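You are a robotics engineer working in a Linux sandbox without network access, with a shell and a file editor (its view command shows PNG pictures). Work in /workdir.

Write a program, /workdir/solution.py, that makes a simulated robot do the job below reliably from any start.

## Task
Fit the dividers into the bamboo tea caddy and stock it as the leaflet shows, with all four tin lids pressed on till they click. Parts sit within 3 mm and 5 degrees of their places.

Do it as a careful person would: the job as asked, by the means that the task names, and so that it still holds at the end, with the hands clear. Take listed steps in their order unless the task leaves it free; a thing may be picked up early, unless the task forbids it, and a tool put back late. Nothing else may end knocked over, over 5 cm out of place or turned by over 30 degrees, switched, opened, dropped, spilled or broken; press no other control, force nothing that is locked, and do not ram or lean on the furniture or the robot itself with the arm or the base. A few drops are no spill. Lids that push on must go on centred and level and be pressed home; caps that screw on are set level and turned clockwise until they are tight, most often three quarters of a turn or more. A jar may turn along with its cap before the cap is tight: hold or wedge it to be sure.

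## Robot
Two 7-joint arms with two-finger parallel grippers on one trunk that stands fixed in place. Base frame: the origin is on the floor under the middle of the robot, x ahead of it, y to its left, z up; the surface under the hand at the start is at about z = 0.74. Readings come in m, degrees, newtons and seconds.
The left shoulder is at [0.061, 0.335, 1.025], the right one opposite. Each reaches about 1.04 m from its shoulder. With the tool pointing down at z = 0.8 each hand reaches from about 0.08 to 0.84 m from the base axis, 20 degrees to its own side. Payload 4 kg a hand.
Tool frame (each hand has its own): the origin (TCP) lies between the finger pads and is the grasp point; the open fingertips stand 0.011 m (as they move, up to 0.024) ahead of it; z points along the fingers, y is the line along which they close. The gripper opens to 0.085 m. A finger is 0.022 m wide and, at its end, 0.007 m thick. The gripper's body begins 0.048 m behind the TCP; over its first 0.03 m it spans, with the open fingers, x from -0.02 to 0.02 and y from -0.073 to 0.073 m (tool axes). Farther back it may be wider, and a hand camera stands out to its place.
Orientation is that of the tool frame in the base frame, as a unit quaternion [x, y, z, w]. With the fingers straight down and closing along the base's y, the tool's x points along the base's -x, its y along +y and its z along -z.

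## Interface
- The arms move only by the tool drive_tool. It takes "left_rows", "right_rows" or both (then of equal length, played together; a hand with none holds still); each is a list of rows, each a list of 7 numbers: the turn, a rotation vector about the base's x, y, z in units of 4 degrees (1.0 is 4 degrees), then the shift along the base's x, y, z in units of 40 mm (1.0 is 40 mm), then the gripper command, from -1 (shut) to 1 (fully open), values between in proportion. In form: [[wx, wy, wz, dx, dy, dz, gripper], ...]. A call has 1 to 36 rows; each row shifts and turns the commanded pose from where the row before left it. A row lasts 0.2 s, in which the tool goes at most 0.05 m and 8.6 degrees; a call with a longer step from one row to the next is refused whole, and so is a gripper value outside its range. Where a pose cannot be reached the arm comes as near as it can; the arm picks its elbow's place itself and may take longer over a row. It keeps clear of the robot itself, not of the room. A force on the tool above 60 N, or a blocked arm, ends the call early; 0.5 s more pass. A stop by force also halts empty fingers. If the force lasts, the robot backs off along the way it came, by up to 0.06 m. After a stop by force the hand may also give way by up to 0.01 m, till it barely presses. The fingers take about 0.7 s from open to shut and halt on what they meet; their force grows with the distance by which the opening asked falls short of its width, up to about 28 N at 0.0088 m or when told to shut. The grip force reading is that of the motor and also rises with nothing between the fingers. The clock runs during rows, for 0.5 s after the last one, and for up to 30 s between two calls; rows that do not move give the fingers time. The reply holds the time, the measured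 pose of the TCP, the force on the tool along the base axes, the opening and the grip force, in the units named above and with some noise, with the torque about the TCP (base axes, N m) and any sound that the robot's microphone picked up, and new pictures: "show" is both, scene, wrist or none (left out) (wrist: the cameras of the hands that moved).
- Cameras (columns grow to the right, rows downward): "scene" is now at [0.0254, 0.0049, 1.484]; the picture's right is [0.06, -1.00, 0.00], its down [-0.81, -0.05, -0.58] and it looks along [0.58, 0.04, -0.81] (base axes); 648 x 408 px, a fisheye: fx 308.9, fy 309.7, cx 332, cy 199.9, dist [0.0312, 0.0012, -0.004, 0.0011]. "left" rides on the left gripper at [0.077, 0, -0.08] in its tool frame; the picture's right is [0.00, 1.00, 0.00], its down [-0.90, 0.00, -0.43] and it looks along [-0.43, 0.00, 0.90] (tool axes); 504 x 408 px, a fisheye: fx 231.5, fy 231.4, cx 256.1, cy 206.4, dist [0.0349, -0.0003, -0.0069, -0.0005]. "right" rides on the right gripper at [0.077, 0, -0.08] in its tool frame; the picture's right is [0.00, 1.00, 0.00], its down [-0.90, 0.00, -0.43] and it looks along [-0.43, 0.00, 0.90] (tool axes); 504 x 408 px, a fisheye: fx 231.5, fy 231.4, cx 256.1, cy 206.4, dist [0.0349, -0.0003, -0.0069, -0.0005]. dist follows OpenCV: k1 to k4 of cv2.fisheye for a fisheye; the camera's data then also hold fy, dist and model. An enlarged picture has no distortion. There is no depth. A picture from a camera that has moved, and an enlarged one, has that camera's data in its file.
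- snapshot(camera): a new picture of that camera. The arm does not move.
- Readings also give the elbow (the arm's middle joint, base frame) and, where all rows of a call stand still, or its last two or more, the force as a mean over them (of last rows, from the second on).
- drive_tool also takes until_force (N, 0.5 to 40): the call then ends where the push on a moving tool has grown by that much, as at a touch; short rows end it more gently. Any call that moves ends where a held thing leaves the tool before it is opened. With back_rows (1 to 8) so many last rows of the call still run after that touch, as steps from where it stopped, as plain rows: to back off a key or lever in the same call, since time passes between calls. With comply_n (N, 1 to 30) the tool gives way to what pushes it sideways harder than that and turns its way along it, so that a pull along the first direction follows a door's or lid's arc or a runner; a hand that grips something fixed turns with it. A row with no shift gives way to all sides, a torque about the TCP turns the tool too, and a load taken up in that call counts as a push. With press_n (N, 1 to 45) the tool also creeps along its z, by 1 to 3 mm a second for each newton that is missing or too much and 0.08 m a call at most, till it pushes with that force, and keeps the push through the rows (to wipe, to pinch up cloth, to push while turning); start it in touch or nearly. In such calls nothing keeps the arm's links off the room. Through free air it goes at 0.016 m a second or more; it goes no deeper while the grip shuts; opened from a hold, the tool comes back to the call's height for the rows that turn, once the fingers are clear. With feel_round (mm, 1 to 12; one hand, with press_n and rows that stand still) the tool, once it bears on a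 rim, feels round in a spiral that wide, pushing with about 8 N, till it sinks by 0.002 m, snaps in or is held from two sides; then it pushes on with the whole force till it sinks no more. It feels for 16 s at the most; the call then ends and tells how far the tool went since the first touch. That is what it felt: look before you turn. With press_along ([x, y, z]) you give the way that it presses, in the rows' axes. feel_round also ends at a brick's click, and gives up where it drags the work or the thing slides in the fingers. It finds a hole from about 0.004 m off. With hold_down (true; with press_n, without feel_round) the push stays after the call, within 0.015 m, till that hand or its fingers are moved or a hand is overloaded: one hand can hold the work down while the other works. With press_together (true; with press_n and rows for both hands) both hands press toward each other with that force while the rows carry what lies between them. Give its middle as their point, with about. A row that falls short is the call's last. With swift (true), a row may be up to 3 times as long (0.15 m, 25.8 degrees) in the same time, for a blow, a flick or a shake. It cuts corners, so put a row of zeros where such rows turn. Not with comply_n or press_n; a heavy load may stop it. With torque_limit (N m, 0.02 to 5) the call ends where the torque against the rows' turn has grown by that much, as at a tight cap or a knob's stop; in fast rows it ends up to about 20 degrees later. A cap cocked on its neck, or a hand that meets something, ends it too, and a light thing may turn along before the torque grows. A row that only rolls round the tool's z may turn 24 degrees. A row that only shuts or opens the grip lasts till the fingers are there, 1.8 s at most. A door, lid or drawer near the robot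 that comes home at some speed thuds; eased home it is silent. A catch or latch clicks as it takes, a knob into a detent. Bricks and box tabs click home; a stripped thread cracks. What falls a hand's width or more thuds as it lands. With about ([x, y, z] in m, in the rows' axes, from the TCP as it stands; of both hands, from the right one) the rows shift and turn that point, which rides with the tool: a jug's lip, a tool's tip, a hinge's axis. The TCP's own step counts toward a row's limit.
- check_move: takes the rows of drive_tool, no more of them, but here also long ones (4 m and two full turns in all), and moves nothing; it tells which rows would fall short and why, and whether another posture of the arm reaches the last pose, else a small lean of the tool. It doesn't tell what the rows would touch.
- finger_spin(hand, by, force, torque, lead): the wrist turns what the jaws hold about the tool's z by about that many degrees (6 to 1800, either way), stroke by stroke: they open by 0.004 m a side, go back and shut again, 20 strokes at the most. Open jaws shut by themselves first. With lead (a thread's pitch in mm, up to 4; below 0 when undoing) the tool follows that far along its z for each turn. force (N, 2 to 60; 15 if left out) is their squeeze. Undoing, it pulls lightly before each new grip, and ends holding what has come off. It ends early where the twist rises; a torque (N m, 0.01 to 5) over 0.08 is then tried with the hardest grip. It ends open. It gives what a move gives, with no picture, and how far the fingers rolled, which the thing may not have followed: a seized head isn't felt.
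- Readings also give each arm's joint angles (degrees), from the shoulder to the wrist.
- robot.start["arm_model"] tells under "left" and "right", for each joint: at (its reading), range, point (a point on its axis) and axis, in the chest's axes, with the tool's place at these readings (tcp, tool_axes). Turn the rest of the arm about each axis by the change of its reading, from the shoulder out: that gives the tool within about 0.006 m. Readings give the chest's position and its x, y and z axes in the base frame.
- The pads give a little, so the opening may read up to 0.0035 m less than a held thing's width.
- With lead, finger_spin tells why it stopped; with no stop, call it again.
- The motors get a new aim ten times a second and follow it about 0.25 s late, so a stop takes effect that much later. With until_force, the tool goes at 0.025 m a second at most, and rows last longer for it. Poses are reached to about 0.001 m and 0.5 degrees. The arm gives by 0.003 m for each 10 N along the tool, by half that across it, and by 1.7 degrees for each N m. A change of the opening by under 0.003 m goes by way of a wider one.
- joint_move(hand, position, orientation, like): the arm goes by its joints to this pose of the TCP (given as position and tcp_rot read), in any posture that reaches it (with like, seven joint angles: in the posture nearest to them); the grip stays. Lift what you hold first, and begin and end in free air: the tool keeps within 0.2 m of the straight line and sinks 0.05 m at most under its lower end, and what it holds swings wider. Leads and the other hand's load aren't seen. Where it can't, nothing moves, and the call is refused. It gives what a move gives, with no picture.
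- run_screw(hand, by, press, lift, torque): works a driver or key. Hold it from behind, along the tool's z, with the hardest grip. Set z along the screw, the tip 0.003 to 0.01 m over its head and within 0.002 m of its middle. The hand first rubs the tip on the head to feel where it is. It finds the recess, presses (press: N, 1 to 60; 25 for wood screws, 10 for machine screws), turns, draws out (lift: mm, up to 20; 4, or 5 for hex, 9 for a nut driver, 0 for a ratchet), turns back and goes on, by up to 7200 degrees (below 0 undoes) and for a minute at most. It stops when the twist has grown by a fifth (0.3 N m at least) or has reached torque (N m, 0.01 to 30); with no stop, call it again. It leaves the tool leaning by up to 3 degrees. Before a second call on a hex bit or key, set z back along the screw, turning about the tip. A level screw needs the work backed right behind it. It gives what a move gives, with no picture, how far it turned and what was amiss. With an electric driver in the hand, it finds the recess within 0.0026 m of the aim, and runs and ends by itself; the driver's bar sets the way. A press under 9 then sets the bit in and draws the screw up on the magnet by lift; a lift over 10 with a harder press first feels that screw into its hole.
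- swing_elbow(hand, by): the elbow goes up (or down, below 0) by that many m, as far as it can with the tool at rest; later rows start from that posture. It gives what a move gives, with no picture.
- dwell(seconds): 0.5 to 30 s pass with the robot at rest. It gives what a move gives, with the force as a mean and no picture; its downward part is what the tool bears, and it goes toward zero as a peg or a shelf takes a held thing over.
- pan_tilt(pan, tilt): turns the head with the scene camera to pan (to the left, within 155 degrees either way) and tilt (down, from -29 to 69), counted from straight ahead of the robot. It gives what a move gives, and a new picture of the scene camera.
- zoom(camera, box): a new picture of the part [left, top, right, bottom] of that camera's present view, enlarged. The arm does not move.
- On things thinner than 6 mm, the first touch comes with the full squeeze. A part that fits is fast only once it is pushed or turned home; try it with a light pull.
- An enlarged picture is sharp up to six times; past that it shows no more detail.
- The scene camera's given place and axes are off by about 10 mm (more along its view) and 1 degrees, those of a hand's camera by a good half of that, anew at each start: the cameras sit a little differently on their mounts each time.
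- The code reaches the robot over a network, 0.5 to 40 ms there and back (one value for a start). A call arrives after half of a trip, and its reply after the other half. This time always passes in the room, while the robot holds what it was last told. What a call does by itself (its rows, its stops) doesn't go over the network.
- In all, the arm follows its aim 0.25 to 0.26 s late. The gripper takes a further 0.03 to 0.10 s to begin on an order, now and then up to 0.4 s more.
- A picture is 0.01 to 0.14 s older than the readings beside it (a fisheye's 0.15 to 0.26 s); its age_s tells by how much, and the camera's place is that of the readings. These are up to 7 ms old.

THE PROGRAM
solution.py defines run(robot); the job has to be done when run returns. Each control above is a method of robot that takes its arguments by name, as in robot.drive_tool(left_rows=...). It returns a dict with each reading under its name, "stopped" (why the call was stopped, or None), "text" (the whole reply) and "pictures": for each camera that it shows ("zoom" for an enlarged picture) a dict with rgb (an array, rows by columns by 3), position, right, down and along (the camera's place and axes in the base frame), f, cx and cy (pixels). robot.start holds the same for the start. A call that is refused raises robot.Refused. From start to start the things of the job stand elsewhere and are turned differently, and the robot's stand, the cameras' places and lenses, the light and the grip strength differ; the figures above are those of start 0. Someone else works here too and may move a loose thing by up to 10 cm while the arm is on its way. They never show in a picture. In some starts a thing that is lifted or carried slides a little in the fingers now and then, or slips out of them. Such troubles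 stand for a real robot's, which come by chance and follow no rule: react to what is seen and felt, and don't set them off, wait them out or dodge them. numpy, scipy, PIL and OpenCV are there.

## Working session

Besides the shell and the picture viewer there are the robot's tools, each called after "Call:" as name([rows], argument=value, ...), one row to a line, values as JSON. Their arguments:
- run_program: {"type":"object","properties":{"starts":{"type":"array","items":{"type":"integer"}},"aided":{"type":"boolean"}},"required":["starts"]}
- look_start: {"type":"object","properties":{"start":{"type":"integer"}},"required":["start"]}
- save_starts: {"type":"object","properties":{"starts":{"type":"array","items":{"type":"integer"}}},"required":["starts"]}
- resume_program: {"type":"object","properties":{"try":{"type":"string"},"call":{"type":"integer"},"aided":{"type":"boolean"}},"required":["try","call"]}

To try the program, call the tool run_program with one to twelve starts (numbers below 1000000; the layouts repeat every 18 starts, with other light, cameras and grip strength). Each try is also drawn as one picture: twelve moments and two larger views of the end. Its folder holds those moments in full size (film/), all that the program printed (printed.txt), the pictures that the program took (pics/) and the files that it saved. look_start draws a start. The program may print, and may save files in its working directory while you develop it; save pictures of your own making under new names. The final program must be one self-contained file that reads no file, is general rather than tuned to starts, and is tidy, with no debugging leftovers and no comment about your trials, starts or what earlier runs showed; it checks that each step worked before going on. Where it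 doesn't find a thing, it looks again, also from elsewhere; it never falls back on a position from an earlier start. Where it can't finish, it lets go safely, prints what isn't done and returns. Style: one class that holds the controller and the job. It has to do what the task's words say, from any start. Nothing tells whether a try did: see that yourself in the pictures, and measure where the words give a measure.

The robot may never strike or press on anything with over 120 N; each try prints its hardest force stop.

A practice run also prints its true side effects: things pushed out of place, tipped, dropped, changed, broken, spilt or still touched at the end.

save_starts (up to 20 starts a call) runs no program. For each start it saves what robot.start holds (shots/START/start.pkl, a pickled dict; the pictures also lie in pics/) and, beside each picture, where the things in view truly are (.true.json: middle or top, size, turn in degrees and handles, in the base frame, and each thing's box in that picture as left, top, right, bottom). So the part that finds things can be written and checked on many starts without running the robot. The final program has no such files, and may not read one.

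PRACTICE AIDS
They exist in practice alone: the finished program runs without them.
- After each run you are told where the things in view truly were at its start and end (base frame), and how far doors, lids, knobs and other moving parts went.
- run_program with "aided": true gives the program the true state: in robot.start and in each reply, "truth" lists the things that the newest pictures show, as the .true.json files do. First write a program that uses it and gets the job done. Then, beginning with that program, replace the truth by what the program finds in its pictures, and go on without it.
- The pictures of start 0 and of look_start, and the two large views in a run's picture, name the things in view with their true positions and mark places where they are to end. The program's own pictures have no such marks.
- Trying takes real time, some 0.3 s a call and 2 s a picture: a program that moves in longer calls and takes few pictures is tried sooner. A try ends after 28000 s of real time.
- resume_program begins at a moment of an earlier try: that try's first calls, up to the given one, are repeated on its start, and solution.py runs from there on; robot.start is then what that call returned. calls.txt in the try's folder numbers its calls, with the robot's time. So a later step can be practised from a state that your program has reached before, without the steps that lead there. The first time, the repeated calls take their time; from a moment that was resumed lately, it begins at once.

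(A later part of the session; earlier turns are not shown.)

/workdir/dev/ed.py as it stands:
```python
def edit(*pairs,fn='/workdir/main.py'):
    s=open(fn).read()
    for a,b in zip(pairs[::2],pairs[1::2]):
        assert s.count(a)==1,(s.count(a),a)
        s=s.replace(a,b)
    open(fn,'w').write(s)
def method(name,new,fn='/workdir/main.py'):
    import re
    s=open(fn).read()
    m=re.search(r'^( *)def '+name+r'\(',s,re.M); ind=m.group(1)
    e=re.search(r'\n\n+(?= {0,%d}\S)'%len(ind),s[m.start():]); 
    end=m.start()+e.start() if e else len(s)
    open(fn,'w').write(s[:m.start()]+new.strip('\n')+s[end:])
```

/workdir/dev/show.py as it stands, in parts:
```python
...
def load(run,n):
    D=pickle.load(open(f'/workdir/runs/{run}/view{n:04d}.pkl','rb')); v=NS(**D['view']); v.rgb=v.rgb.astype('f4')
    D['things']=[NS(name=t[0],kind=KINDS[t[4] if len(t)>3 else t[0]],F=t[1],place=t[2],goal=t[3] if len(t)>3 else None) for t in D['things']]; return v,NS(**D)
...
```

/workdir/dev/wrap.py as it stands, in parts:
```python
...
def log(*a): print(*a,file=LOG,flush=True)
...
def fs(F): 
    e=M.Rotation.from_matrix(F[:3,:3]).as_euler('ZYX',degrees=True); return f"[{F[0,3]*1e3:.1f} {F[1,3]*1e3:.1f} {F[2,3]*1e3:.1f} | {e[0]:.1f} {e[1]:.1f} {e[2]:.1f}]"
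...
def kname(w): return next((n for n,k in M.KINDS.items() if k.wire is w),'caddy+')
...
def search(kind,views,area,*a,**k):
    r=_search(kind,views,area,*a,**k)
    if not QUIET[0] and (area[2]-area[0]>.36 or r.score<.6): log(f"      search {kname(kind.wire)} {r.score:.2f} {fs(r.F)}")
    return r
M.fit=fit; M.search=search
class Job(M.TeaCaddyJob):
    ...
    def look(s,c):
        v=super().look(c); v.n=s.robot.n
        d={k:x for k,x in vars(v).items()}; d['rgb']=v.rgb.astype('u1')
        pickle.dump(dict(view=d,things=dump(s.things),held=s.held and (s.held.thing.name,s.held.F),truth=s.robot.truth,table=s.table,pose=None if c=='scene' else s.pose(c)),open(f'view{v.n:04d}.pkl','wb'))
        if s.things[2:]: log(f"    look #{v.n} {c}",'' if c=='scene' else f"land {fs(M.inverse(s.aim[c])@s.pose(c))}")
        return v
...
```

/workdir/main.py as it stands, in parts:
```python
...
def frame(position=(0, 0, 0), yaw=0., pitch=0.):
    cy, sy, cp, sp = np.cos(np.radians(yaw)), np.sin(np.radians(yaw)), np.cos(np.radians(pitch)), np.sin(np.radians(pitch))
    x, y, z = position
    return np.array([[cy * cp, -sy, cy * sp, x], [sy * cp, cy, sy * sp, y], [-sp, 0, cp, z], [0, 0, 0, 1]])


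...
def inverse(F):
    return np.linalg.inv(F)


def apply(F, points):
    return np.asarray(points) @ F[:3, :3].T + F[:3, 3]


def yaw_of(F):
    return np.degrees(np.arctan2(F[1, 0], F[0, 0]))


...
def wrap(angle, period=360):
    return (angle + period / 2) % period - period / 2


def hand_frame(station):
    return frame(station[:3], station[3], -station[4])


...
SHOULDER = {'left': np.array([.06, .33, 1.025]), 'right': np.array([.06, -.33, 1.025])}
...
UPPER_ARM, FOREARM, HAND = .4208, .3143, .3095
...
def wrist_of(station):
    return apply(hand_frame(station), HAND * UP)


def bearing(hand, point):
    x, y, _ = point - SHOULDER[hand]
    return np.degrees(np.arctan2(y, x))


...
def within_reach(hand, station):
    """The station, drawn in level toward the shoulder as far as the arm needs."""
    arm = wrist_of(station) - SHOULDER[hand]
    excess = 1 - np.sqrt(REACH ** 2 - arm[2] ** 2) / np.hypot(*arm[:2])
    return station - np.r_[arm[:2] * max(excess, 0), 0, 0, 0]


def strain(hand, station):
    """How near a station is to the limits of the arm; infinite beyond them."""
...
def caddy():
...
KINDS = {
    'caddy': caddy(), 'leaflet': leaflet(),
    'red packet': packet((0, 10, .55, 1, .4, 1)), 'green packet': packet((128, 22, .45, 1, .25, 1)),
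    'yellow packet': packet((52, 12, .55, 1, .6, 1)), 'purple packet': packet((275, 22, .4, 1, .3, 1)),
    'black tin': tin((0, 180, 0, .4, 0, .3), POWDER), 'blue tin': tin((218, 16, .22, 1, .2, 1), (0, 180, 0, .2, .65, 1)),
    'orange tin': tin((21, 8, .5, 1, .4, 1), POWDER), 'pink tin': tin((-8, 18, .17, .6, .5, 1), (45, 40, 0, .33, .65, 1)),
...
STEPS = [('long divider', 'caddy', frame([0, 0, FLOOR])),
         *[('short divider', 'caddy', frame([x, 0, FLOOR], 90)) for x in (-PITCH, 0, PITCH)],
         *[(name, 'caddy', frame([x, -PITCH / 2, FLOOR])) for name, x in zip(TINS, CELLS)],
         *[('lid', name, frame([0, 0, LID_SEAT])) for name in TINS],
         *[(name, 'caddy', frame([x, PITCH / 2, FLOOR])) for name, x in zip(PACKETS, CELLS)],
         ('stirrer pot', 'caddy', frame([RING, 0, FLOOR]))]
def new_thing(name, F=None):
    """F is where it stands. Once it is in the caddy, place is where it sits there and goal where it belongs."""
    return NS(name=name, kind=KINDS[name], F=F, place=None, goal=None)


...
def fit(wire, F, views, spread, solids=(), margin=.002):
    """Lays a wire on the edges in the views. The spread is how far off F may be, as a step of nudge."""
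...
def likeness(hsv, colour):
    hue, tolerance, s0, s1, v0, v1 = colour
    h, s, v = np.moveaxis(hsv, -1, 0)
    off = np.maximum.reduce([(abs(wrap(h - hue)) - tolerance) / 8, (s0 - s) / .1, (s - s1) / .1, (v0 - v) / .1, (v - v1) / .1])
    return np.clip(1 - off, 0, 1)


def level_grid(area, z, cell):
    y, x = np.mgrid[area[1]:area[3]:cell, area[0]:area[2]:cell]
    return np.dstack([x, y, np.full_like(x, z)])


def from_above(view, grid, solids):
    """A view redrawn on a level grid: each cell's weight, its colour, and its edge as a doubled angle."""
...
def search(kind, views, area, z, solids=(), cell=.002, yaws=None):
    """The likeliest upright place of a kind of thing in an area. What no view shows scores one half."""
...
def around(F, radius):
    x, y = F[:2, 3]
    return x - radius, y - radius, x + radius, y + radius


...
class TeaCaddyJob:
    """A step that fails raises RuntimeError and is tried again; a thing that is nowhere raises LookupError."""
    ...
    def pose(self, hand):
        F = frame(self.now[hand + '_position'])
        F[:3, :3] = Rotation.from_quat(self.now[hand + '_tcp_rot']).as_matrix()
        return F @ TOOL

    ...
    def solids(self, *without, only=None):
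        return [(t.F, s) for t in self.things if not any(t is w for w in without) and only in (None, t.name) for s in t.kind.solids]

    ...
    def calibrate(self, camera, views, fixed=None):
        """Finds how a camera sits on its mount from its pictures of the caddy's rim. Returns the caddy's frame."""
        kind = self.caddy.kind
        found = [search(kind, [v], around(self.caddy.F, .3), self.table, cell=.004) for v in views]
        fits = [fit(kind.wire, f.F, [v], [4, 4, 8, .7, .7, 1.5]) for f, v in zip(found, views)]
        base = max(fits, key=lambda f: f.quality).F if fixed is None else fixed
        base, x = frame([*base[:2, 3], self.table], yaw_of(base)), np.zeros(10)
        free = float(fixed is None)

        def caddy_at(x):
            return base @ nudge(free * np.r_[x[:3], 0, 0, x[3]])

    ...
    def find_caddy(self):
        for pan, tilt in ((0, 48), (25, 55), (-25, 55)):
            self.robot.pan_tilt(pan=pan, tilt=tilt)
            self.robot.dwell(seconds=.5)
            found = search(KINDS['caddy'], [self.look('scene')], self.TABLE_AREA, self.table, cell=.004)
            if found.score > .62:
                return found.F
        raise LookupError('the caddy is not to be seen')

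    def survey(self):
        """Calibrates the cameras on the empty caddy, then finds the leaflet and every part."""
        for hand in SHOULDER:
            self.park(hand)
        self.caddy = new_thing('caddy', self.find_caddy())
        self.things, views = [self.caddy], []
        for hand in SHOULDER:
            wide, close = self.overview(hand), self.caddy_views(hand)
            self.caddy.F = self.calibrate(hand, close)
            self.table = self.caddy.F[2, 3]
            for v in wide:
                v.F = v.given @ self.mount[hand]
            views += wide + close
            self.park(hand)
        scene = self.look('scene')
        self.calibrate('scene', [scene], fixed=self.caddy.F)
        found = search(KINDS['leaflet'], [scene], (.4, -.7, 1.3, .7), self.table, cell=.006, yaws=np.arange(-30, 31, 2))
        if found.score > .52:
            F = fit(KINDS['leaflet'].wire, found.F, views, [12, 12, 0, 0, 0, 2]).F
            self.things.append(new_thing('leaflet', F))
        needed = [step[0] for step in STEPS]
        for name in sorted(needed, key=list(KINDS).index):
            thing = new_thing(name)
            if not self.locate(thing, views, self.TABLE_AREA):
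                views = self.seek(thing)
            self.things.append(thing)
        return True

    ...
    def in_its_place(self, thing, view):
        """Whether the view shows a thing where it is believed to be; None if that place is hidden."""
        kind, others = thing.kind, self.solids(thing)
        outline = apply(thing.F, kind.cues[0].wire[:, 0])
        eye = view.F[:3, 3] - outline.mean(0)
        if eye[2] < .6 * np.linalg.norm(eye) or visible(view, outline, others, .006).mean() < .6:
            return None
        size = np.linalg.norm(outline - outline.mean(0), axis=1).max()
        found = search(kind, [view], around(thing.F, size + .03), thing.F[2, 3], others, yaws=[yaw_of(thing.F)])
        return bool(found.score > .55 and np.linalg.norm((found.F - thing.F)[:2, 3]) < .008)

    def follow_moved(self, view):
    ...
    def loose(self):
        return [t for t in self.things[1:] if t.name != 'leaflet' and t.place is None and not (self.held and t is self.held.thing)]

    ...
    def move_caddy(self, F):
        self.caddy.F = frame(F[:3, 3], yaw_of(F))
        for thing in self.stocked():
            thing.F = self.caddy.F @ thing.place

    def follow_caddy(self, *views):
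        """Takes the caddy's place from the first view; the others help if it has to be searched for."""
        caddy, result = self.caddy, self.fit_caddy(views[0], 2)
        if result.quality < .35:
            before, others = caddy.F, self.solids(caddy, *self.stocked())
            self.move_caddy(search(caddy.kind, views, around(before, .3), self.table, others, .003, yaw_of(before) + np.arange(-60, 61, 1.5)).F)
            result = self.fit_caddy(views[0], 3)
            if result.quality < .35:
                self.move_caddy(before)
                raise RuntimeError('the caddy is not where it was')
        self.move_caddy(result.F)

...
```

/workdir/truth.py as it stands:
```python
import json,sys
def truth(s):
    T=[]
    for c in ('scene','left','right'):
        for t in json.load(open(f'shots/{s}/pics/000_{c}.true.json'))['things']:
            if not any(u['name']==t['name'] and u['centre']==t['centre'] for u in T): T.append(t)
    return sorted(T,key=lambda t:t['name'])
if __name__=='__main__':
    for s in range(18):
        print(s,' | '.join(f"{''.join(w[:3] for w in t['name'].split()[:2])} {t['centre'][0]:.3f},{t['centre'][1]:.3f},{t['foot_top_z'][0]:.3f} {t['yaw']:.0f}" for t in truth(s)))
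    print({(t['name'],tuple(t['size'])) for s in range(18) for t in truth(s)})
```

```bash
cd /workdir && grep -A12 "left the tool" runs/013_start13/dev.txt | cut -c1-220 | head -30; ls runs/013_start13/view*.pkl | tail -22 | tr '\n' ' '; echo; grep -A8 "left the tool" runs/015_start13/dev.txt | cut -c1-200; grep -B3 -A8 "!!" runs/016_start1/dev.txt | cut -c1-200; grep "joint 7" runs/016_start17/dev.txt | head -1; grep -n "out of reach" runs/016*/dev.txt | cut -c1-140
```

```text
     #78 t=201.7 drive_tool {} ([0.5292, 0.3515, 0.8943], [-0.4, -1.2, 1.8], 0.0) stopped in row 8 (left hand): the held thing left the tool {'stopped in row 8 (left hand)': 'the held thing left the tool; the commanded p
  RECOVER RuntimeError('the left hand was stopped on its way: stopped in row 8 (left hand): the held thing left the tool; the commanded pose is now the measured one')
END t=206.9 real 254 cpu 85
runs/013_start13/view0015.pkl runs/013_start13/view0017.pkl runs/013_start13/view0019.pkl runs/013_start13/view0021.pkl runs/013_start13/view0023.pkl runs/013_start13/view0027.pkl runs/013_start13/view0029.pkl runs/013_start13/view0031.pkl runs/013_start13/view0033.pkl runs/013_start13/view0035.pkl runs/013_start13/view0037.pkl runs/013_start13/view0039.pkl runs/013_start13/view0041.pkl runs/013_start13/view0043.pkl runs/013_start13/view0046.pkl runs/013_start13/view0048.pkl runs/013_start13/view0056.pkl runs/013_start13/view0057.pkl runs/013_start13/view0059.pkl runs/013_start13/view0060.pkl runs/013_start13/view0070.pkl runs/013_start13/view0073.pkl 
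     #682 t=1334.1 drive_tool {} ([0.4095, 0.1874, 0.9246], [0.4, -1.3, 1.3], 0.0305) stopped in row 9 (right hand): the held thing left the tool 
  !! stirrer pot: the stirrer pot slipped out of the fingers
    look #684 right land [-0.4 -0.3 0.1 | 0.2 -0.2 0.1]
      fit stirrer pot q=0.45 n=139 d=[0.7 0.2 -2.0 | 0.0 0.0 0.0]
  pick stirrer pot right cost 0.0 room 0.02 from [ 0.41   0.186  0.804 60.     0.   ] (0.0) to [ 0.574 -0.143  0.812 72.931  0.   ] (0.0)
    look #686 right land [-0.4 -0.8 -1.0 | -0.1 -0.2 0.0]
      fit stirrer pot q=0.44 n=139 d=[-0.0 -0.0 -0.5 | 0.0 0.0 0.0]
    look #688 right land [-0.5 -0.5 1.0 | -0.1 -0.2 0.0]
      fit stirrer pot q=0.53 n=139 d=[0.0 0.3 0.3 | 0.0 0.0 0.0]
--
     #738 t=1441.6 drive_tool {} ([0.4109, 0.1883, 0.95], [0.1, 0.2, 0.2], 0.0303) stopped in row 17 (right hand): the held thing left the tool {'heard': 'thud'}
  !! stirrer pot: the stirrer pot slipped out of the fingers
    look #740 right land [0.0 0.0 0.0 | -0.0 0.0 0.0]
      search stirrer pot 0.51 [266.5 137.8 741.2 | 0.0 0.0 0.0]
    look #743 left land [-1.0 -0.7 0.6 | 0.1 0.5 -0.1]
    look #745 left land [0.7 -1.0 0.2 | 0.1 0.5 -0.1]
    look #747 left land [0.2 0.6 0.3 | 0.1 0.5 -0.1]
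    look #749 left land [0.2 -0.6 0.9 | 0.1 0.5 -0.1]
    look #753 right land [-1.0 -0.9 0.2 | -0.1 0.3 0.0]
      fit blue tin q=0.52 n=164 d=[0.2 0.3 -0.5 | 0.0 0.0 0.0]
    look #180 right land [-0.3 -0.2 0.3 | -0.0 -0.1 0.2]
      fit blue tin q=0.12 n=164 d=[1.0 4.0 0.0 | 0.0 0.0 0.0]
  !! Trying again: the blue tin is no longer under the hand.
  pick blue tin right cost 2.2 room 0.02 from [ 0.686 -0.319  0.811 30.    10.   ] (0.0) to [ 0.65   0.083  0.816 68.604 10.   ] (1.9) 
    look #184 right land [-0.4 -0.1 0.5 | -0.0 -0.1 0.2]
      fit blue tin q=0.49 n=167 d=[-0.8 0.7 -3.0 | 0.0 0.0 0.0]
  !! Trying again: something has been moved.
  pick blue tin right cost 2.2 room 0.02 from [ 0.647 -0.276  0.807 -0.    10.   ] (0.0) to [ 0.65   0.083  0.816 68.604 10.   ] (1.9) 
    look #186 right land [-0.0 0.6 -0.2 | 0.1 -0.1 -0.3]
      fit blue tin q=0.51 n=164 d=[1.0 -0.7 -1.2 | 0.0 0.0 0.0]
    look #188 right land [0.0 0.5 0.0 | 0.1 -0.1 -0.3]
      fit blue tin q=0.57 n=164 d=[-0.0 0.0 4.9 | 0.0 0.0 0.0]
  picked 0.0562 18.3 [0.2, -1.3, 1.3]
    look #195 right land [0.4 0.6 0.3 | -0.2 -0.1 -0.3]
    look #196 left land [0.1 -0.5 0.0 | -0.0 0.1 0.4]
--
      fit lid q=0.75 n=63 d=[-0.8 0.5 -0.3 | 0.0 0.0 0.0]
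  picked 0.0176 18.2 [0.1, 0.7, -0.2]
     #276 t=568.1 drive_tool {} ([0.4892, 0.1496, 0.9199], [0.6, 0.3, 0.2], 0.0079)  {'heard': 'thud'}
  !! Trying again: the lid slipped out of the fingers.
    look #278 left land [-0.7 0.6 0.0 | -0.0 0.1 0.2]
      fit lid q=0.78 n=72 d=[-1.9 0.2 -3.0 | 0.0 0.0 0.0]
  pick lid left cost 1.0 room 0.02 from [  0.491   0.149   0.774 -30.      0.   ] (0.0) to [  0.658   0.154   0.839 -21.493   0.   ] (1.0) 
    look #280 left land [-0.2 0.2 -0.4 | -0.0 0.1 0.2]
      fit lid q=0.76 n=72 d=[-0.1 0.5 -1.1 | 0.0 0.0 0.0]
    look #282 left land [-0.4 -0.2 0.0 | -0.0 0.1 0.2]
      fit lid q=0.82 n=63 d=[-1.2 0.2 -0.1 | 0.0 0.0 0.0]
  picked 0.0176 19.5 [-0.8, 0.3, 3.3]
--
      fit lid q=0.84 n=60 d=[-0.7 -0.5 -1.2 | 0.0 0.0 0.0]
  picked 0.0176 19.3 [1.4, 0.9, 1.7]
     #311 t=630.1 drive_tool {} ([0.6695, 0.2457, 0.9195], [-1.0, -4.3, 0.3], 0.008) stopped in row 12 (left hand): the held thing left the tool {'heard': 'thud'}
  !! Trying again: the lid slipped out of the fingers.
    look #313 left land [0.0 0.4 -0.0 | -0.0 0.0 0.1]
      fit lid q=0.90 n=72 d=[0.4 1.5 -1.6 | 0.0 0.0 0.0]
  pick lid left cost 1.0 room 0.02 from [ 0.692  0.398  0.775 30.     0.   ] (0.0) to [  0.65    0.086   0.838 -21.74    0.   ] (1.0) 
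    look #315 left land [1.0 1.0 -0.4 | 0.3 0.0 0.4]
      fit lid q=0.90 n=72 d=[-1.4 -3.2 0.3 | 0.0 0.0 0.0]
    look #317 left land [0.7 0.8 -0.0 | 0.3 0.0 0.4]
      fit lid q=0.90 n=62 d=[-0.4 -0.3 1.2 | 0.0 0.0 0.0]
  picked 0.0177 19.1 [1.0, -0.5, 2.3]
     #506 t=1058.4 drive_tool {} ([0.6719, 0.1217, 0.9604], [0.6, -0.1, 0.1], 0.0682)  {'left hand out of reach, approached as far as the arm can': 'row 7 (row 7: joint 7 at its end (1 is at the shoulder); short by 0.004 m and 2.0 degrees)'}
runs/016_start1/dev.txt:583:     #475 t=941.9 drive_tool {} ([0.3068, 0.6153, 1.0801], [-0.2, 0.1, 0.0], 0.0688)  {'left hand out of reach, 
runs/016_start1/dev.txt:671:     #536 t=1078.1 drive_tool {} ([0.3027, 0.6176, 1.0804], [0.3, 1.2, -0.1], 0.0522)  {'left hand out of reach,
runs/016_start17/dev.txt:627:     #506 t=1058.4 drive_tool {} ([0.6719, 0.1217, 0.9604], [0.6, -0.1, 0.1], 0.0682)  {'left hand out of reach
runs/016_start17/dev.txt:633:     #513 t=1072.6 drive_tool {} ([0.6714, 0.1203, 0.9598], [-0.7, 0.1, 0.3], 0.0682)  {'left hand out of reach
runs/016_start17/dev.txt:639:     #520 t=1087.0 drive_tool {} ([0.6729, 0.122, 0.9593], [0.8, 0.4, 0.6], 0.0682)  {'left hand out of reach, 
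runs/016_start17/dev.txt:645:     #527 t=1101.6 drive_tool {} ([0.6719, 0.1205, 0.9593], [0.7, 0.0, -0.3], 0.0682)  {'left hand out of reach
runs/016_start6/dev.txt:679:     #525 t=1069.1 drive_tool {} ([0.547, 0.0583, 0.9375], [0.5, 0.0, 0.8], 0.052)  {'left hand out of reach, ap
runs/016_start6/dev.txt:682:     #527 t=1070.9 drive_tool {} ([0.5437, 0.0595, 0.9378], [0.3, -0.4, -0.7], 0.052)  {'left hand out of reach,
```

```bash
cd /workdir && ls runs/013_start13/film runs/015_start13/film; python3 - <<'E'
import cv2,glob,numpy as np
a=cv2.imread(sorted(glob.glob('runs/013_start13/film/*'))[-1]); b=cv2.imread(sorted(glob.glob('runs/015_start13/film/*'))[-1]); print(a.shape)
f=cv2.imread('runs/013_start13/film.png'); print(f.shape)
cv2.imwrite('tmp/b.png',f[f.shape[0]*1//2:])
E
python3 dev/show.py 015_start13 684,740 1.3 nowire
```

```text
runs/013_start13/film:
00_0s.png
01_16s.png
02_18s.png
03_40s.png
04_53s.png
05_70s.png
06_85s.png
07_98s.png
08_111s.png
09_164s.png
10_188s.png
11_207s.png

runs/015_start13/film:
00_0s.png
01_34s.png
02_91s.png
03_164s.png
04_237s.png
05_367s.png
06_509s.png
07_780s.png
08_914s.png
09_1068s.png
10_1328s.png
11_1541s.png
(400, 640, 3)
(1000, 1280, 3)
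```

View /workdir/tmp/b.png

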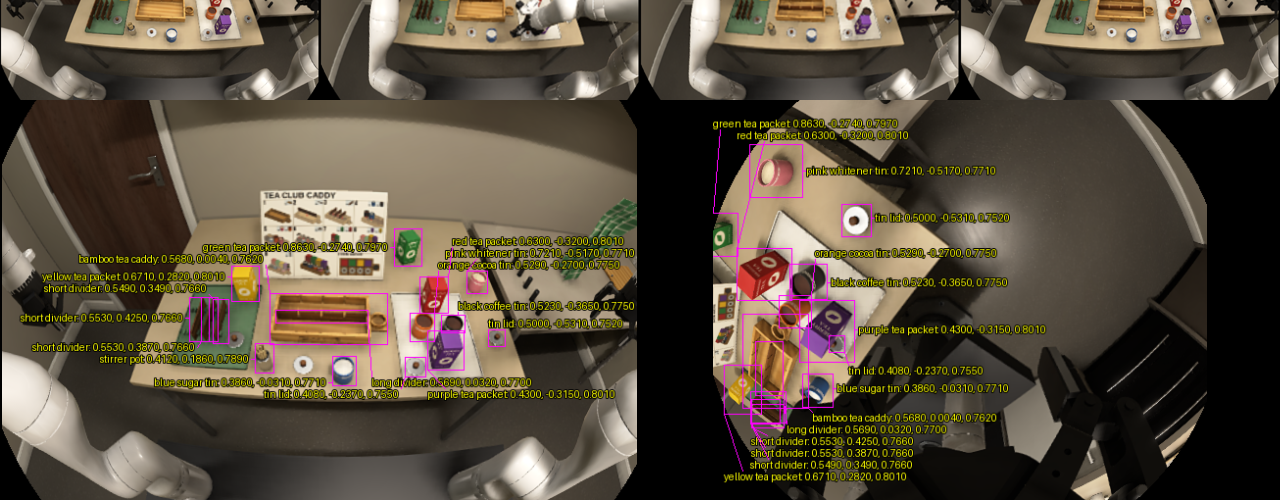

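View /workdir/tmp/a.png

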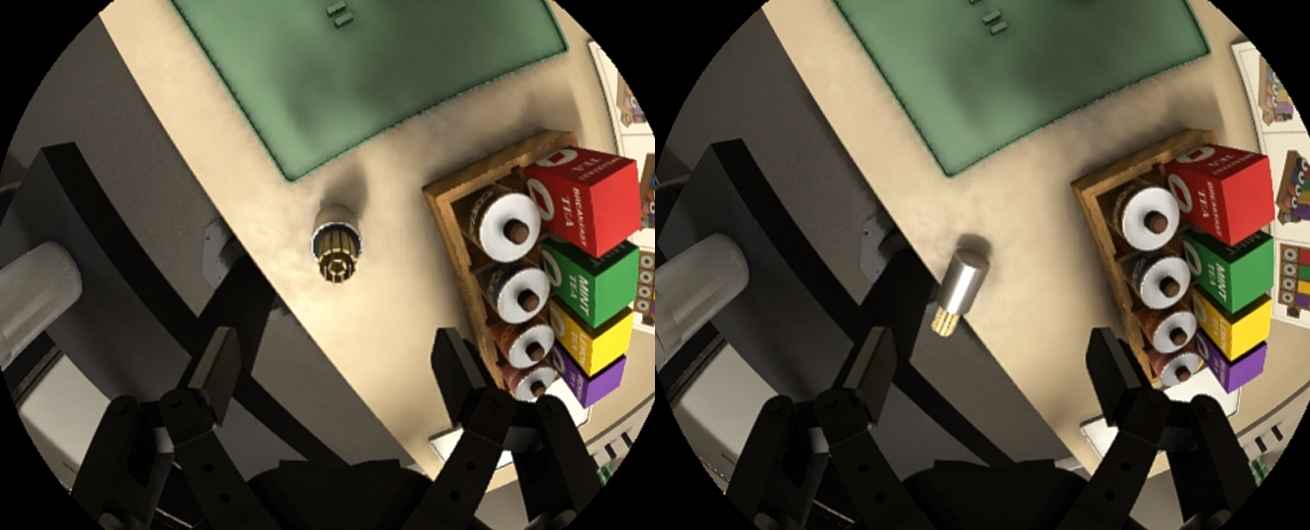

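```bash
cd /workdir && cat dev/tsurvey.py dev/data.py; cat > dev/t1.py <<'E'
import sys,glob; sys.path.insert(0,'/workdir/dev')
from show import *
J=TeaCaddyJob(NS(start={}))
for n in (96,98,100,126):
    v,D=load('016_start0',n); J.things=D.things; J.table=D.table
    for t in J.loose():
        if 'divider' in t.name:
            others=J.solids(t); kind=t.kind
            f=search(kind,[v],around(t.F,.1),t.F[2,3],others,yaws=[yaw_of(t.F)])
            r=fit(kind.wire,t.F,[v],[2,2,1,0,0,1.5],others)
            print(n,t.F[:3,3].round(3),J.in_its_place(t,v),round(f.score,2),f.F[:2,3].round(3),'fit',round(r.quality,2),r.count,r.F[:3,3].round(3))
E
python3 dev/t1.py
```

```text
"""re-runs the part search of survey on the saved views of a run"""
import sys,glob,pickle,time; sys.path.insert(0,'/workdir/dev')
from show import *
import main as M
for run in sys.argv[1:]:
    st=sorted(glob.glob(f'/workdir/runs/{run}/state*.pkl'))[0]; n0=int(st[-8:-4]); S=pickle.load(open(st,'rb'))
    V=[load(run,int(f[-8:-4])) for f in sorted(glob.glob(f'/workdir/runs/{run}/view*.pkl')) if int(f[-8:-4])<=n0]
    views=[v for v,D in V if v.camera!='scene']
    for v in views: v.F=v.given@S['mount'][v.camera]
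    j=TeaCaddyJob(NS(start={})); j.table=S['table']; j.things=[NS(name=n,kind=KINDS[n],F=F,place=p) for n,F,p in S['things'] if 'divider' not in n]
    for name in ['long divider']+['short divider']*4:
        t=NS(name=name,kind=KINDS[name],F=None,place=None); t0=time.time()
        f=search(t.kind,views,j.TABLE_AREA,j.table+.002,j.solids(),.003); t.F=fit(t.kind.wire,f.F,views,[2,2,2,0,0,2],j.solids()).F; j.things.append(t)
        print(run,name,round(f.score,2),t.F[:3,3].round(4),round(yaw_of(t.F),1),round(time.time()-t0,1))
import pickle,sys,glob
sys.path.insert(0,'/workdir')
import numpy as np, os
STARTS=[0,1,2,4,5,6,7,9,11,13,14,15,16,17]
def data(s):
    import truth
    cwd=os.getcwd(); os.chdir('/workdir'); T=truth.truth(s); os.chdir(cwd)
    if s in(0,6): return pickle.load(open(f'/workdir/runs/008_start{s}/log.pkl','rb')),T
    D=pickle.load(open(f'/workdir/runs/011_start{s}/log.pkl','rb'))
    for t in D['truth']:
        if not any(u['name']==t['name'] and np.allclose(u['centre'],t['centre'],atol=.003) for u in T): T.append(t)
    return D['log'],T
96 [0.583 0.506 0.742] True 0.94 [0.581 0.506] fit 0.75 170 [0.583 0.507 0.742]
96 [0.582 0.469 0.744] False 0.75 [0.584 0.545] fit 0.74 144 [0.582 0.469 0.744]
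96 [0.976 0.742 0.74 ] None 0.5 [0.96  0.646] fit 0.0 0 [0.976 0.742 0.74 ]
98 [0.583 0.506 0.742] True 0.97 [0.583 0.506] fit 0.85 110 [0.583 0.507 0.742]
98 [0.644 0.356 0.738] False 0.8 [0.634 0.356] fit 0.48 215 [0.639 0.356 0.737]
98 [0.976 0.742 0.74 ] None 0.5 [0.96  0.646] fit 0.0 0 [0.976 0.742 0.74 ]
100 [0.583 0.506 0.742] True 0.96 [0.583 0.506] fit 0.85 110 [0.583 0.507 0.742]
100 [0.584 0.546 0.742] True 0.9 [0.586 0.546] fit 0.75 215 [0.583 0.546 0.742]
100 [0.976 0.742 0.74 ] None 0.5 [0.96  0.646] fit 0.0 0 [0.976 0.742 0.74 ]
126 [0.584 0.546 0.742] True 0.97 [0.584 0.546] fit 0.83 110 [0.584 0.545 0.742]
126 [0.976 0.742 0.74 ] None 0.5 [0.96  0.646] fit 0.0 0 [0.976 0.742 0.74 ]
```

```bash
cd /workdir && cp main.py tmp/main_016.py && python3 - <<'E'
import sys; sys.path.insert(0,'dev')
from ed import *
method('search','''
def search(kind, views, area, z, solids=(), cell=.002, yaws=None, count=1):
    """The likeliest places of a kind of thing in an area, best first. What no view shows scores one half."""
    drawn, maps = {}, []
    for c in kind.cues:
        height = c.wire[0, 0, 2]
        if height not in drawn:
            drawn[height] = [from_above(v, level_grid(area, z + height, cell), list(solids)) for v in views]
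        total = sum(d.weight for d in drawn[height]) + 1e-4
        if c.colour:
            maps.append(.5 + c.sign * sum(d.weight * (likeness(d.hsv, c.colour)[..., None] - .5) for d in drawn[height]) / total)
        else:
            maps.append(np.dstack([.5e-4 / total, sum(d.weight * d.edge for d in drawn[height]) / total]))
    size = max(np.hypot(*c.wire[:, 0, :2].T).max() for c in kind.cues)
    r, best, best_yaw = int(size / cell) + 2, 0., 0.
    for yaw in np.arange(0, max(kind.turn, 1), np.degrees(1.5 * cell / size)) if yaws is None else yaws:
        score = 1.
        for c, layers in zip(kind.cues, maps):
            at = np.round(apply(frame(yaw=yaw), c.wire[:, 0]) / cell).astype(int) + r
            tx, ty, _ = apply(frame(yaw=yaw), c.wire[:, 1]).T
            match = 0.
            for layer, value in zip(cv2.split(layers), (1., ty * ty - tx * tx, -2 * tx * ty)):
                kernel = np.zeros((2 * r + 1, 2 * r + 1), np.float32)
                np.add.at(kernel, (at[:, 1], at[:, 0]), value / len(at))
                match = match + cv2.filter2D(layer, -1, kernel, borderType=cv2.BORDER_CONSTANT)
            score = score * np.maximum(match, 0)
        best, best_yaw = np.maximum(best, score), np.where(score > best, yaw, best_yaw)
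    places, grid = [], level_grid(area, z, cell)
    for _ in range(count):
        peak = np.unravel_index(best.argmax(), best.shape)
        places.append(NS(score=best[peak] ** (1 / len(maps)), F=frame(grid[peak], best_yaw[peak])))
        best[np.linalg.norm(grid - grid[peak], axis=2) < .025] = 0
    return places
''')
edit("found = [search(kind, [v], around(self.caddy.F, .3), self.table, cell=.004) for v in views]","found = [search(kind, [v], around(self.caddy.F, .3), self.table, cell=.004)[0] for v in views]",
"found = search(KINDS['caddy'],","found, = search(KINDS['caddy'],",
"found = search(KINDS['leaflet'],","found, = search(KINDS['leaflet'],",
"""            self.move_caddy(search(caddy.kind, views, around(before, .3), self.table, others, .003, yaw_of(before) + np.arange(-60, 61, 1.5)).F)
""","""            found, = search(caddy.kind, views, around(before, .3), self.table, others, .003, yaw_of(before) + np.arange(-60, 61, 1.5))
            self.move_caddy(found.F)
""",
"""        found = search(kind, [view], around(thing.F, size + .03), thing.F[2, 3], others, yaws=[yaw_of(thing.F)])
        return bool(found.score > .55 and np.linalg.norm((found.F - thing.F)[:2, 3]) < .008)
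""","""        places = search(kind, [view], around(thing.F, size + .03), thing.F[2, 3], others, yaws=[yaw_of(thing.F)], count=3)
        return any(p.score > .55 and np.linalg.norm((p.F - thing.F)[:2, 3]) < .008 for p in places)
""")
method('locate','''
    def locate(self, thing, views, area):
        """Looks for a thing standing in an area and, if it is there, takes its place from the views."""
        kind, others, best = thing.kind, self.solids(thing), .3
        for place in search(kind, views, area, self.table + .002, others, .003 if kind.family == 'divider' else .002, count=5):
            if place.score > .56:
                result = fit(kind.wire, place.F, views, [2, 2, 2, 0, 0, 2 * bool(kind.turn)], others)
                if place.score * result.quality > best:
                    thing.F, best = result.F, place.score * result.quality
        return best > .3
''')
edit("""    r=_search(kind,views,area,*a,**k)
    if not QUIET[0] and (area[2]-area[0]>.36 or r.score<.6): log(f"      search {kname(kind.wire)} {r.score:.2f} {fs(r.F)}")
    return r""","""    R=_search(kind,views,area,*a,**k); r=R[0]
    if not QUIET[0] and (area[2]-area[0]>.36 or r.score<.6): log(f"      search {kname(kind.wire)} {r.score:.2f} {fs(r.F)}",[round(float(x.score),2) for x in R[1:]])
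    return R""",
"""f"land {fs(M.inverse(s.aim[c])@s.pose(c))}")""","""f"land {fs(M.inverse(s.aim[c])@s.pose(c))} j {np.round(s.now[c+'_joint angles']).astype(int)}")""",fn='dev/wrap.py')
E
cat > dev/tsurvey.py <<'E'
"""re-runs the part search of survey on the saved views of a run; prints score, quality and true error of every candidate"""
import sys,glob,pickle,time; sys.path.insert(0,'/workdir/dev')
from show import *
import main as M
def survey_views(run):
    st=sorted(glob.glob(f'/workdir/runs/{run}/state*.pkl'))[0]; n0=int(st[-8:-4]); S=pickle.load(open(st,'rb'))
    V=[load(run,int(f[-8:-4])) for f in sorted(glob.glob(f'/workdir/runs/{run}/view*.pkl')) if int(f[-8:-4])<=n0]
    views=[v for v,D in V if v.camera!='scene']
    for v in views: v.F=v.given@S['mount'][v.camera]
    return views,S,[u for v,D in V for u in D.truth]
if __name__=='__main__':
  for run in sys.argv[1:]:
    views,S,T=survey_views(run)
    j=TeaCaddyJob(NS(start={})); j.table=S['table']; j.things=[new_thing(t[0],t[1]) for t in S['things'] if t[0] in('caddy','leaflet')]
    for name in sorted([s[0] for s in STEPS],key=list(KINDS).index):
        t=new_thing(name); k=t.kind; o=j.solids(); out=[]
        for p in search(k,views,j.TABLE_AREA,j.table+.002,o,.003 if k.family=='divider' else .002,count=5):
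            if p.score>.53:
                r=fit(k.wire,p.F,views,[2,2,2,0,0,2*bool(k.turn)],o)
                e=min([np.linalg.norm(u['centre'][:2]-r.F[:2,3]) for u in T if name.split()[0] in u['name'] and name.split()[-1] in u['name']],default=9)
                out.append((p.score*r.quality,r.F,f"{p.score:.2f}*{r.quality:.2f}{'' if e<.006 else 'X'}"))
        t.F=max(out,key=lambda o:o[0])[1]; j.things.append(t)
        print(run[4:],name,*[o[2] for o in sorted(out,key=lambda o:-o[0])],end=' | ' ) if len(out)>1 or out[0][0]<.4 else None
    print()
E
(python3 dev/tsurvey.py 016_start0 016_start1 016_start2 > tmp/o1 & python3 dev/tsurvey.py 016_start6 016_start13 016_start17 > tmp/o2; wait); cat tmp/o1 tmp/o2 | sed 's/start[0-9]* //g'
```

```text
red packet 0.91*0.66 0.53*0.28X | green packet 0.80*0.51 0.53*0.28X | yellow packet 0.89*0.56 0.53*0.28X | purple packet 0.87*0.61 0.53*0.28X | black tin 0.73*0.46 0.53*0.34X | lid 0.84*0.65X 0.85*0.63 0.84*0.58 0.85*0.56 0.53*0.44X | lid 0.85*0.63 0.84*0.58 0.85*0.56 0.53*0.44X 0.53*0.37X | lid 0.84*0.58 0.85*0.56 0.53*0.44X 0.53*0.37X | lid 0.85*0.56 0.53*0.44X 0.53*0.37X | stirrer pot 0.64*0.48 0.53*0.30X | long divider 0.91*0.46 0.69*0.41X 0.74*0.37X 0.72*0.25X 0.69*0.20X | short divider 0.87*0.55 0.87*0.47 0.81*0.39 0.72*0.31X 0.83*0.22X | short divider 0.87*0.52 0.81*0.39 0.71*0.33X 0.72*0.31X 0.83*0.22X | short divider 0.81*0.48 0.71*0.33X 0.72*0.31X 0.69*0.32X 0.83*0.22X | 
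black tin 0.79*0.47 | lid 0.83*0.66X 0.83*0.64X 0.84*0.62 0.74*0.64 0.55*0.43X | lid 0.83*0.64X 0.84*0.62 0.74*0.64 0.55*0.43X 0.54*0.36X | lid 0.84*0.62 0.74*0.64 0.55*0.43X 0.54*0.36X 0.54*0.00X | lid 0.74*0.64 0.54*0.44X 0.55*0.43X 0.54*0.36X 0.54*0.00X | long divider 0.89*0.56 0.63*0.28X 0.65*0.27X 0.72*0.22X 0.64*0.00X | short divider 0.85*0.57 0.76*0.53 0.78*0.50 0.72*0.30X 0.68*0.28X | short divider 0.77*0.58 0.76*0.52 0.72*0.30X 0.68*0.28X 0.68*0.22X | short divider 0.75*0.61 0.67*0.42X 0.72*0.30X 0.68*0.28X 0.68*0.22X | 
black tin 0.83*0.45 | lid 0.82*0.68X 0.84*0.63 0.84*0.57 0.78*0.59X 0.54*0.50X | lid 0.84*0.63 0.84*0.57 0.78*0.59X 0.54*0.50X | lid 0.84*0.57 0.78*0.59X 0.54*0.50X | lid 0.78*0.59X 0.54*0.50X | stirrer pot 0.75*0.53 0.53*0.01X | long divider 0.92*0.53 0.68*0.47X 0.67*0.43X 0.67*0.24X 0.69*0.24X | short divider 0.86*0.57 0.87*0.53 0.86*0.52 0.69*0.31X 0.69*0.22X | short divider 0.86*0.57 0.86*0.52 0.69*0.31X 0.66*0.26X 0.69*0.22X | short divider 0.86*0.57 0.69*0.31X 0.66*0.26X 0.69*0.22X 0.68*0.00 | 
black tin 0.75*0.48 | lid 0.88*0.67X 0.80*0.64 0.78*0.64 0.80*0.56X 0.55*0.47X | lid 0.80*0.64 0.78*0.64 0.80*0.56X 0.54*0.51X 0.55*0.47X | lid 0.78*0.64 0.80*0.56X 0.54*0.51X 0.55*0.47X | lid 0.80*0.56X 0.54*0.51X 0.55*0.47X | stirrer pot 0.64*0.50 0.54*0.18X 0.53*0.07X 0.54*0.01X | long divider 0.93*0.58 0.69*0.42X 0.63*0.39X 0.66*0.36X 0.64*0.34X | short divider 0.88*0.58 0.94*0.51 0.89*0.49 0.68*0.38X 0.67*0.36X | short divider 0.94*0.58 0.89*0.44 0.67*0.40X 0.68*0.38X 0.71*0.00 | short divider 0.89*0.58 0.68*0.38X 0.66*0.23X 0.66*0.21X 0.71*0.00 | 
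red packet 0.88*0.85 0.54*0.14X | green packet 0.87*0.78 0.54*0.14X | yellow packet 0.84*0.65 0.54*0.14X | purple packet 0.93*0.84 0.54*0.14X | black tin 0.79*0.46 0.53*0.35X | lid 0.92*0.64 0.84*0.69X 0.79*0.71 0.86*0.65X | lid 0.84*0.69X 0.79*0.71 0.86*0.65X | lid 0.79*0.71 0.86*0.65X | stirrer pot 0.71*0.57 0.56*0.28X 0.57*0.16X 0.54*0.16X 0.54*0.02X | long divider 0.90*0.57 0.65*0.32X 0.67*0.30X 0.65*0.28X 0.66*0.17X | short divider 0.90*0.64 0.91*0.55 0.93*0.51 0.72*0.28X 0.70*0.28X | short divider 0.91*0.65 0.93*0.51 0.72*0.28X 0.70*0.28X 0.68*0.17X | short divider 0.93*0.64 0.72*0.28X 0.70*0.28X 0.67*0.26X 0.68*0.17X | 
black tin 0.73*0.44 | pink tin 0.76*0.49 | lid 0.88*0.64X 0.88*0.63X 0.87*0.63 0.72*0.58 0.54*0.35X | lid 0.88*0.63X 0.87*0.63 0.72*0.58 0.54*0.35X 0.54*0.32X | lid 0.87*0.63 0.72*0.58 0.54*0.48X 0.54*0.35X 0.54*0.32X | lid 0.72*0.58 0.54*0.48X 0.54*0.35X 0.54*0.32X | stirrer pot 0.75*0.55 0.53*0.26X | long divider 0.88*0.58 0.64*0.24X 0.63*0.20X 0.67*0.00X 0.66*0.00X | short divider 0.87*0.64 0.93*0.56 0.86*0.53 0.68*0.32X 0.64*0.00X | short divider 0.93*0.62 0.86*0.53 0.68*0.32X 0.63*0.30X 0.64*0.00X | short divider 0.86*0.61 0.68*0.32X 0.63*0.30X 0.63*0.29X 0.64*0.00X | 
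```

```bash
cd /workdir && python3 - <<'E'
import sys; sys.path.insert(0,'dev')
from ed import *
method('locate','''
    def locate(self, thing, views, area):
        """Looks for a thing standing in an area and, if it is there, takes its place from the views."""
        kind, others, best = thing.kind, self.solids(thing), 0.
        for place in search(kind, views, area, self.table + .002, others, .003 if kind.family == 'divider' else .002, count=5):
            if place.score > (.72 if kind.family == 'divider' else .58):
                result = fit(kind.wire, place.F, views, [2, 2, 2, 0, 0, 2 * bool(kind.turn)], others)
                if result.quality > .35 and place.score * result.quality > best:
                    thing.F, best = result.F, place.score * result.quality
        return best > 0
''')
E
cat > dev/t1.py <<'E'
import sys,glob; sys.path.insert(0,'/workdir')
from main import *
import truth
def bend(hand,station):
    wrist = wrist_of(station); arm = wrist - SHOULDER[hand]; length=np.linalg.norm(arm)
    slope = np.arcsin(arm[2] / length) - np.arccos((FOREARM ** 2 + length ** 2 - UPPER_ARM ** 2) / (2 * FOREARM * length))
    forearm = np.r_[np.cos(slope) * arm[:2] / np.hypot(*arm[:2]), np.sin(slope)]
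    return np.degrees(np.arccos(-forearm @ hand_frame(station)[:3, 2]))
for s in (0,1,5,6,9,13,17):
    c=[u for u in truth.truth(s) if 'caddy' in u['name']][0]; middle=np.r_[c['centre'][:2],.784]
    for hand in SHOULDER:
        o=[]
        for turn, lean, span in ((-100, 5, .24), (-40, 20, .28), (0, 35, .23), (40, 0, .27), (100, 10, .23)):
            heading = bearing(hand, middle) + turn
            place = middle + apply(frame(yaw=heading, pitch=-lean), [span / 4 - .077, 0, span - .08])
            place[2] = max(place[2], .925)
            st=within_reach(hand, np.r_[place, heading, lean]); o.append((round(bend(hand,st)),round(float(strain(hand,st)),1)))
        print(s,middle.round(2),hand,o)
E
python3 dev/t1.py; python3 -c "
import pickle,numpy as np
s=pickle.load(open('/workdir/shots/0/start.pkl','rb')); print(s['arm_model']['left'])"
```

```text
0 [0.62 0.15 0.78] left [(77, 0.2), (53, 0.0), (2, 1.8), (78, 0.0), (79, 0.3)]
0 [0.62 0.15 0.78] right [(97, 1.0), (67, 0.0), (14, 0.6), (98, 0.8), (97, 1.1)]
1 [0.68 0.02 0.78] left [(97, 1.0), (61, 0.0), (10, 1.0), (98, 0.8), (97, 1.1)]
1 [0.68 0.02 0.78] right [(97, 1.0), (64, 0.0), (12, 0.8), (98, 0.8), (97, 1.1)]
5 [ 0.53 -0.    0.78] left [(76, 0.2), (52, 0.0), (2, 1.8), (77, 0.0), (78, 0.3)]
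5 [ 0.53 -0.    0.78] right [(75, 0.2), (52, 0.0), (1, 1.9), (77, 0.0), (77, 0.3)]
6 [0.5  0.11 0.78] left [(67, 0.3), (49, 0.0), (2, inf), (69, 0.0), (68, 0.3)]
6 [0.5  0.11 0.78] right [(83, 0.2), (55, 0.0), (4, 1.6), (84, 0.0), (85, 0.3)]
9 [0.47 0.05 0.78] left [(67, 0.3), (49, 0.0), (2, inf), (69, 0.0), (68, 0.3)]
9 [0.47 0.05 0.78] right [(74, 0.2), (51, 0.0), (0, 2.0), (75, 0.0), (75, 0.3)]
13 [0.57 0.   0.78] left [(80, 0.2), (54, 0.0), (3, 1.7), (81, 0.0), (82, 0.3)]
13 [0.57 0.   0.78] right [(81, 0.2), (54, 0.0), (4, 1.6), (81, 0.0), (82, 0.3)]
17 [0.7  0.06 0.78] left [(97, 1.0), (62, 0.0), (10, 1.0), (98, 0.8), (97, 1.1)]
17 [0.7  0.06 0.78] right [(97, 1.0), (69, 0.0), (15, 0.5), (98, 0.8), (97, 1.1)]
{'at': [12.08, 10.15, 30.91, 93.23, -5.31, 78.09, -160.5], 'range': [[-175.0, 175.0], [-126.0, 126.0], [-175.0, 175.0], [2.0, 145.0], [-175.0, 175.0], [-117.0, 117.0], [-175.0, 175.0]], 'point': [[0.06, 0.33, -0.1284], [0.0611, 0.3353, 0.0], [0.0987, 0.3337, 0.2071], [0.137, 0.3199, 0.4136], [0.3312, 0.3821, 0.37], [0.4289, 0.4165, 0.3481], [0.429, 0.4164, 0.1807]], 'axis': [[0.0, 0.0, -1.0], [0.2094, 0.9778, 0.0], [0.1723, -0.0369, 0.9844], [-0.3148, 0.9449, 0.0905], [0.9222, 0.327, -0.2064], [-0.3342, 0.9425, -0.0001], [0.0, -0.0001, -1.0]], 'slides': [False, False, False, False, False, False, False], 'tcp': [0.429, 0.4163, 0.0386], 'tool_axes': [[-1.0, -0.0005, 0.0], [-0.0005, 1.0, -0.0001], [0.0, -0.0001, -1.0]]}
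```

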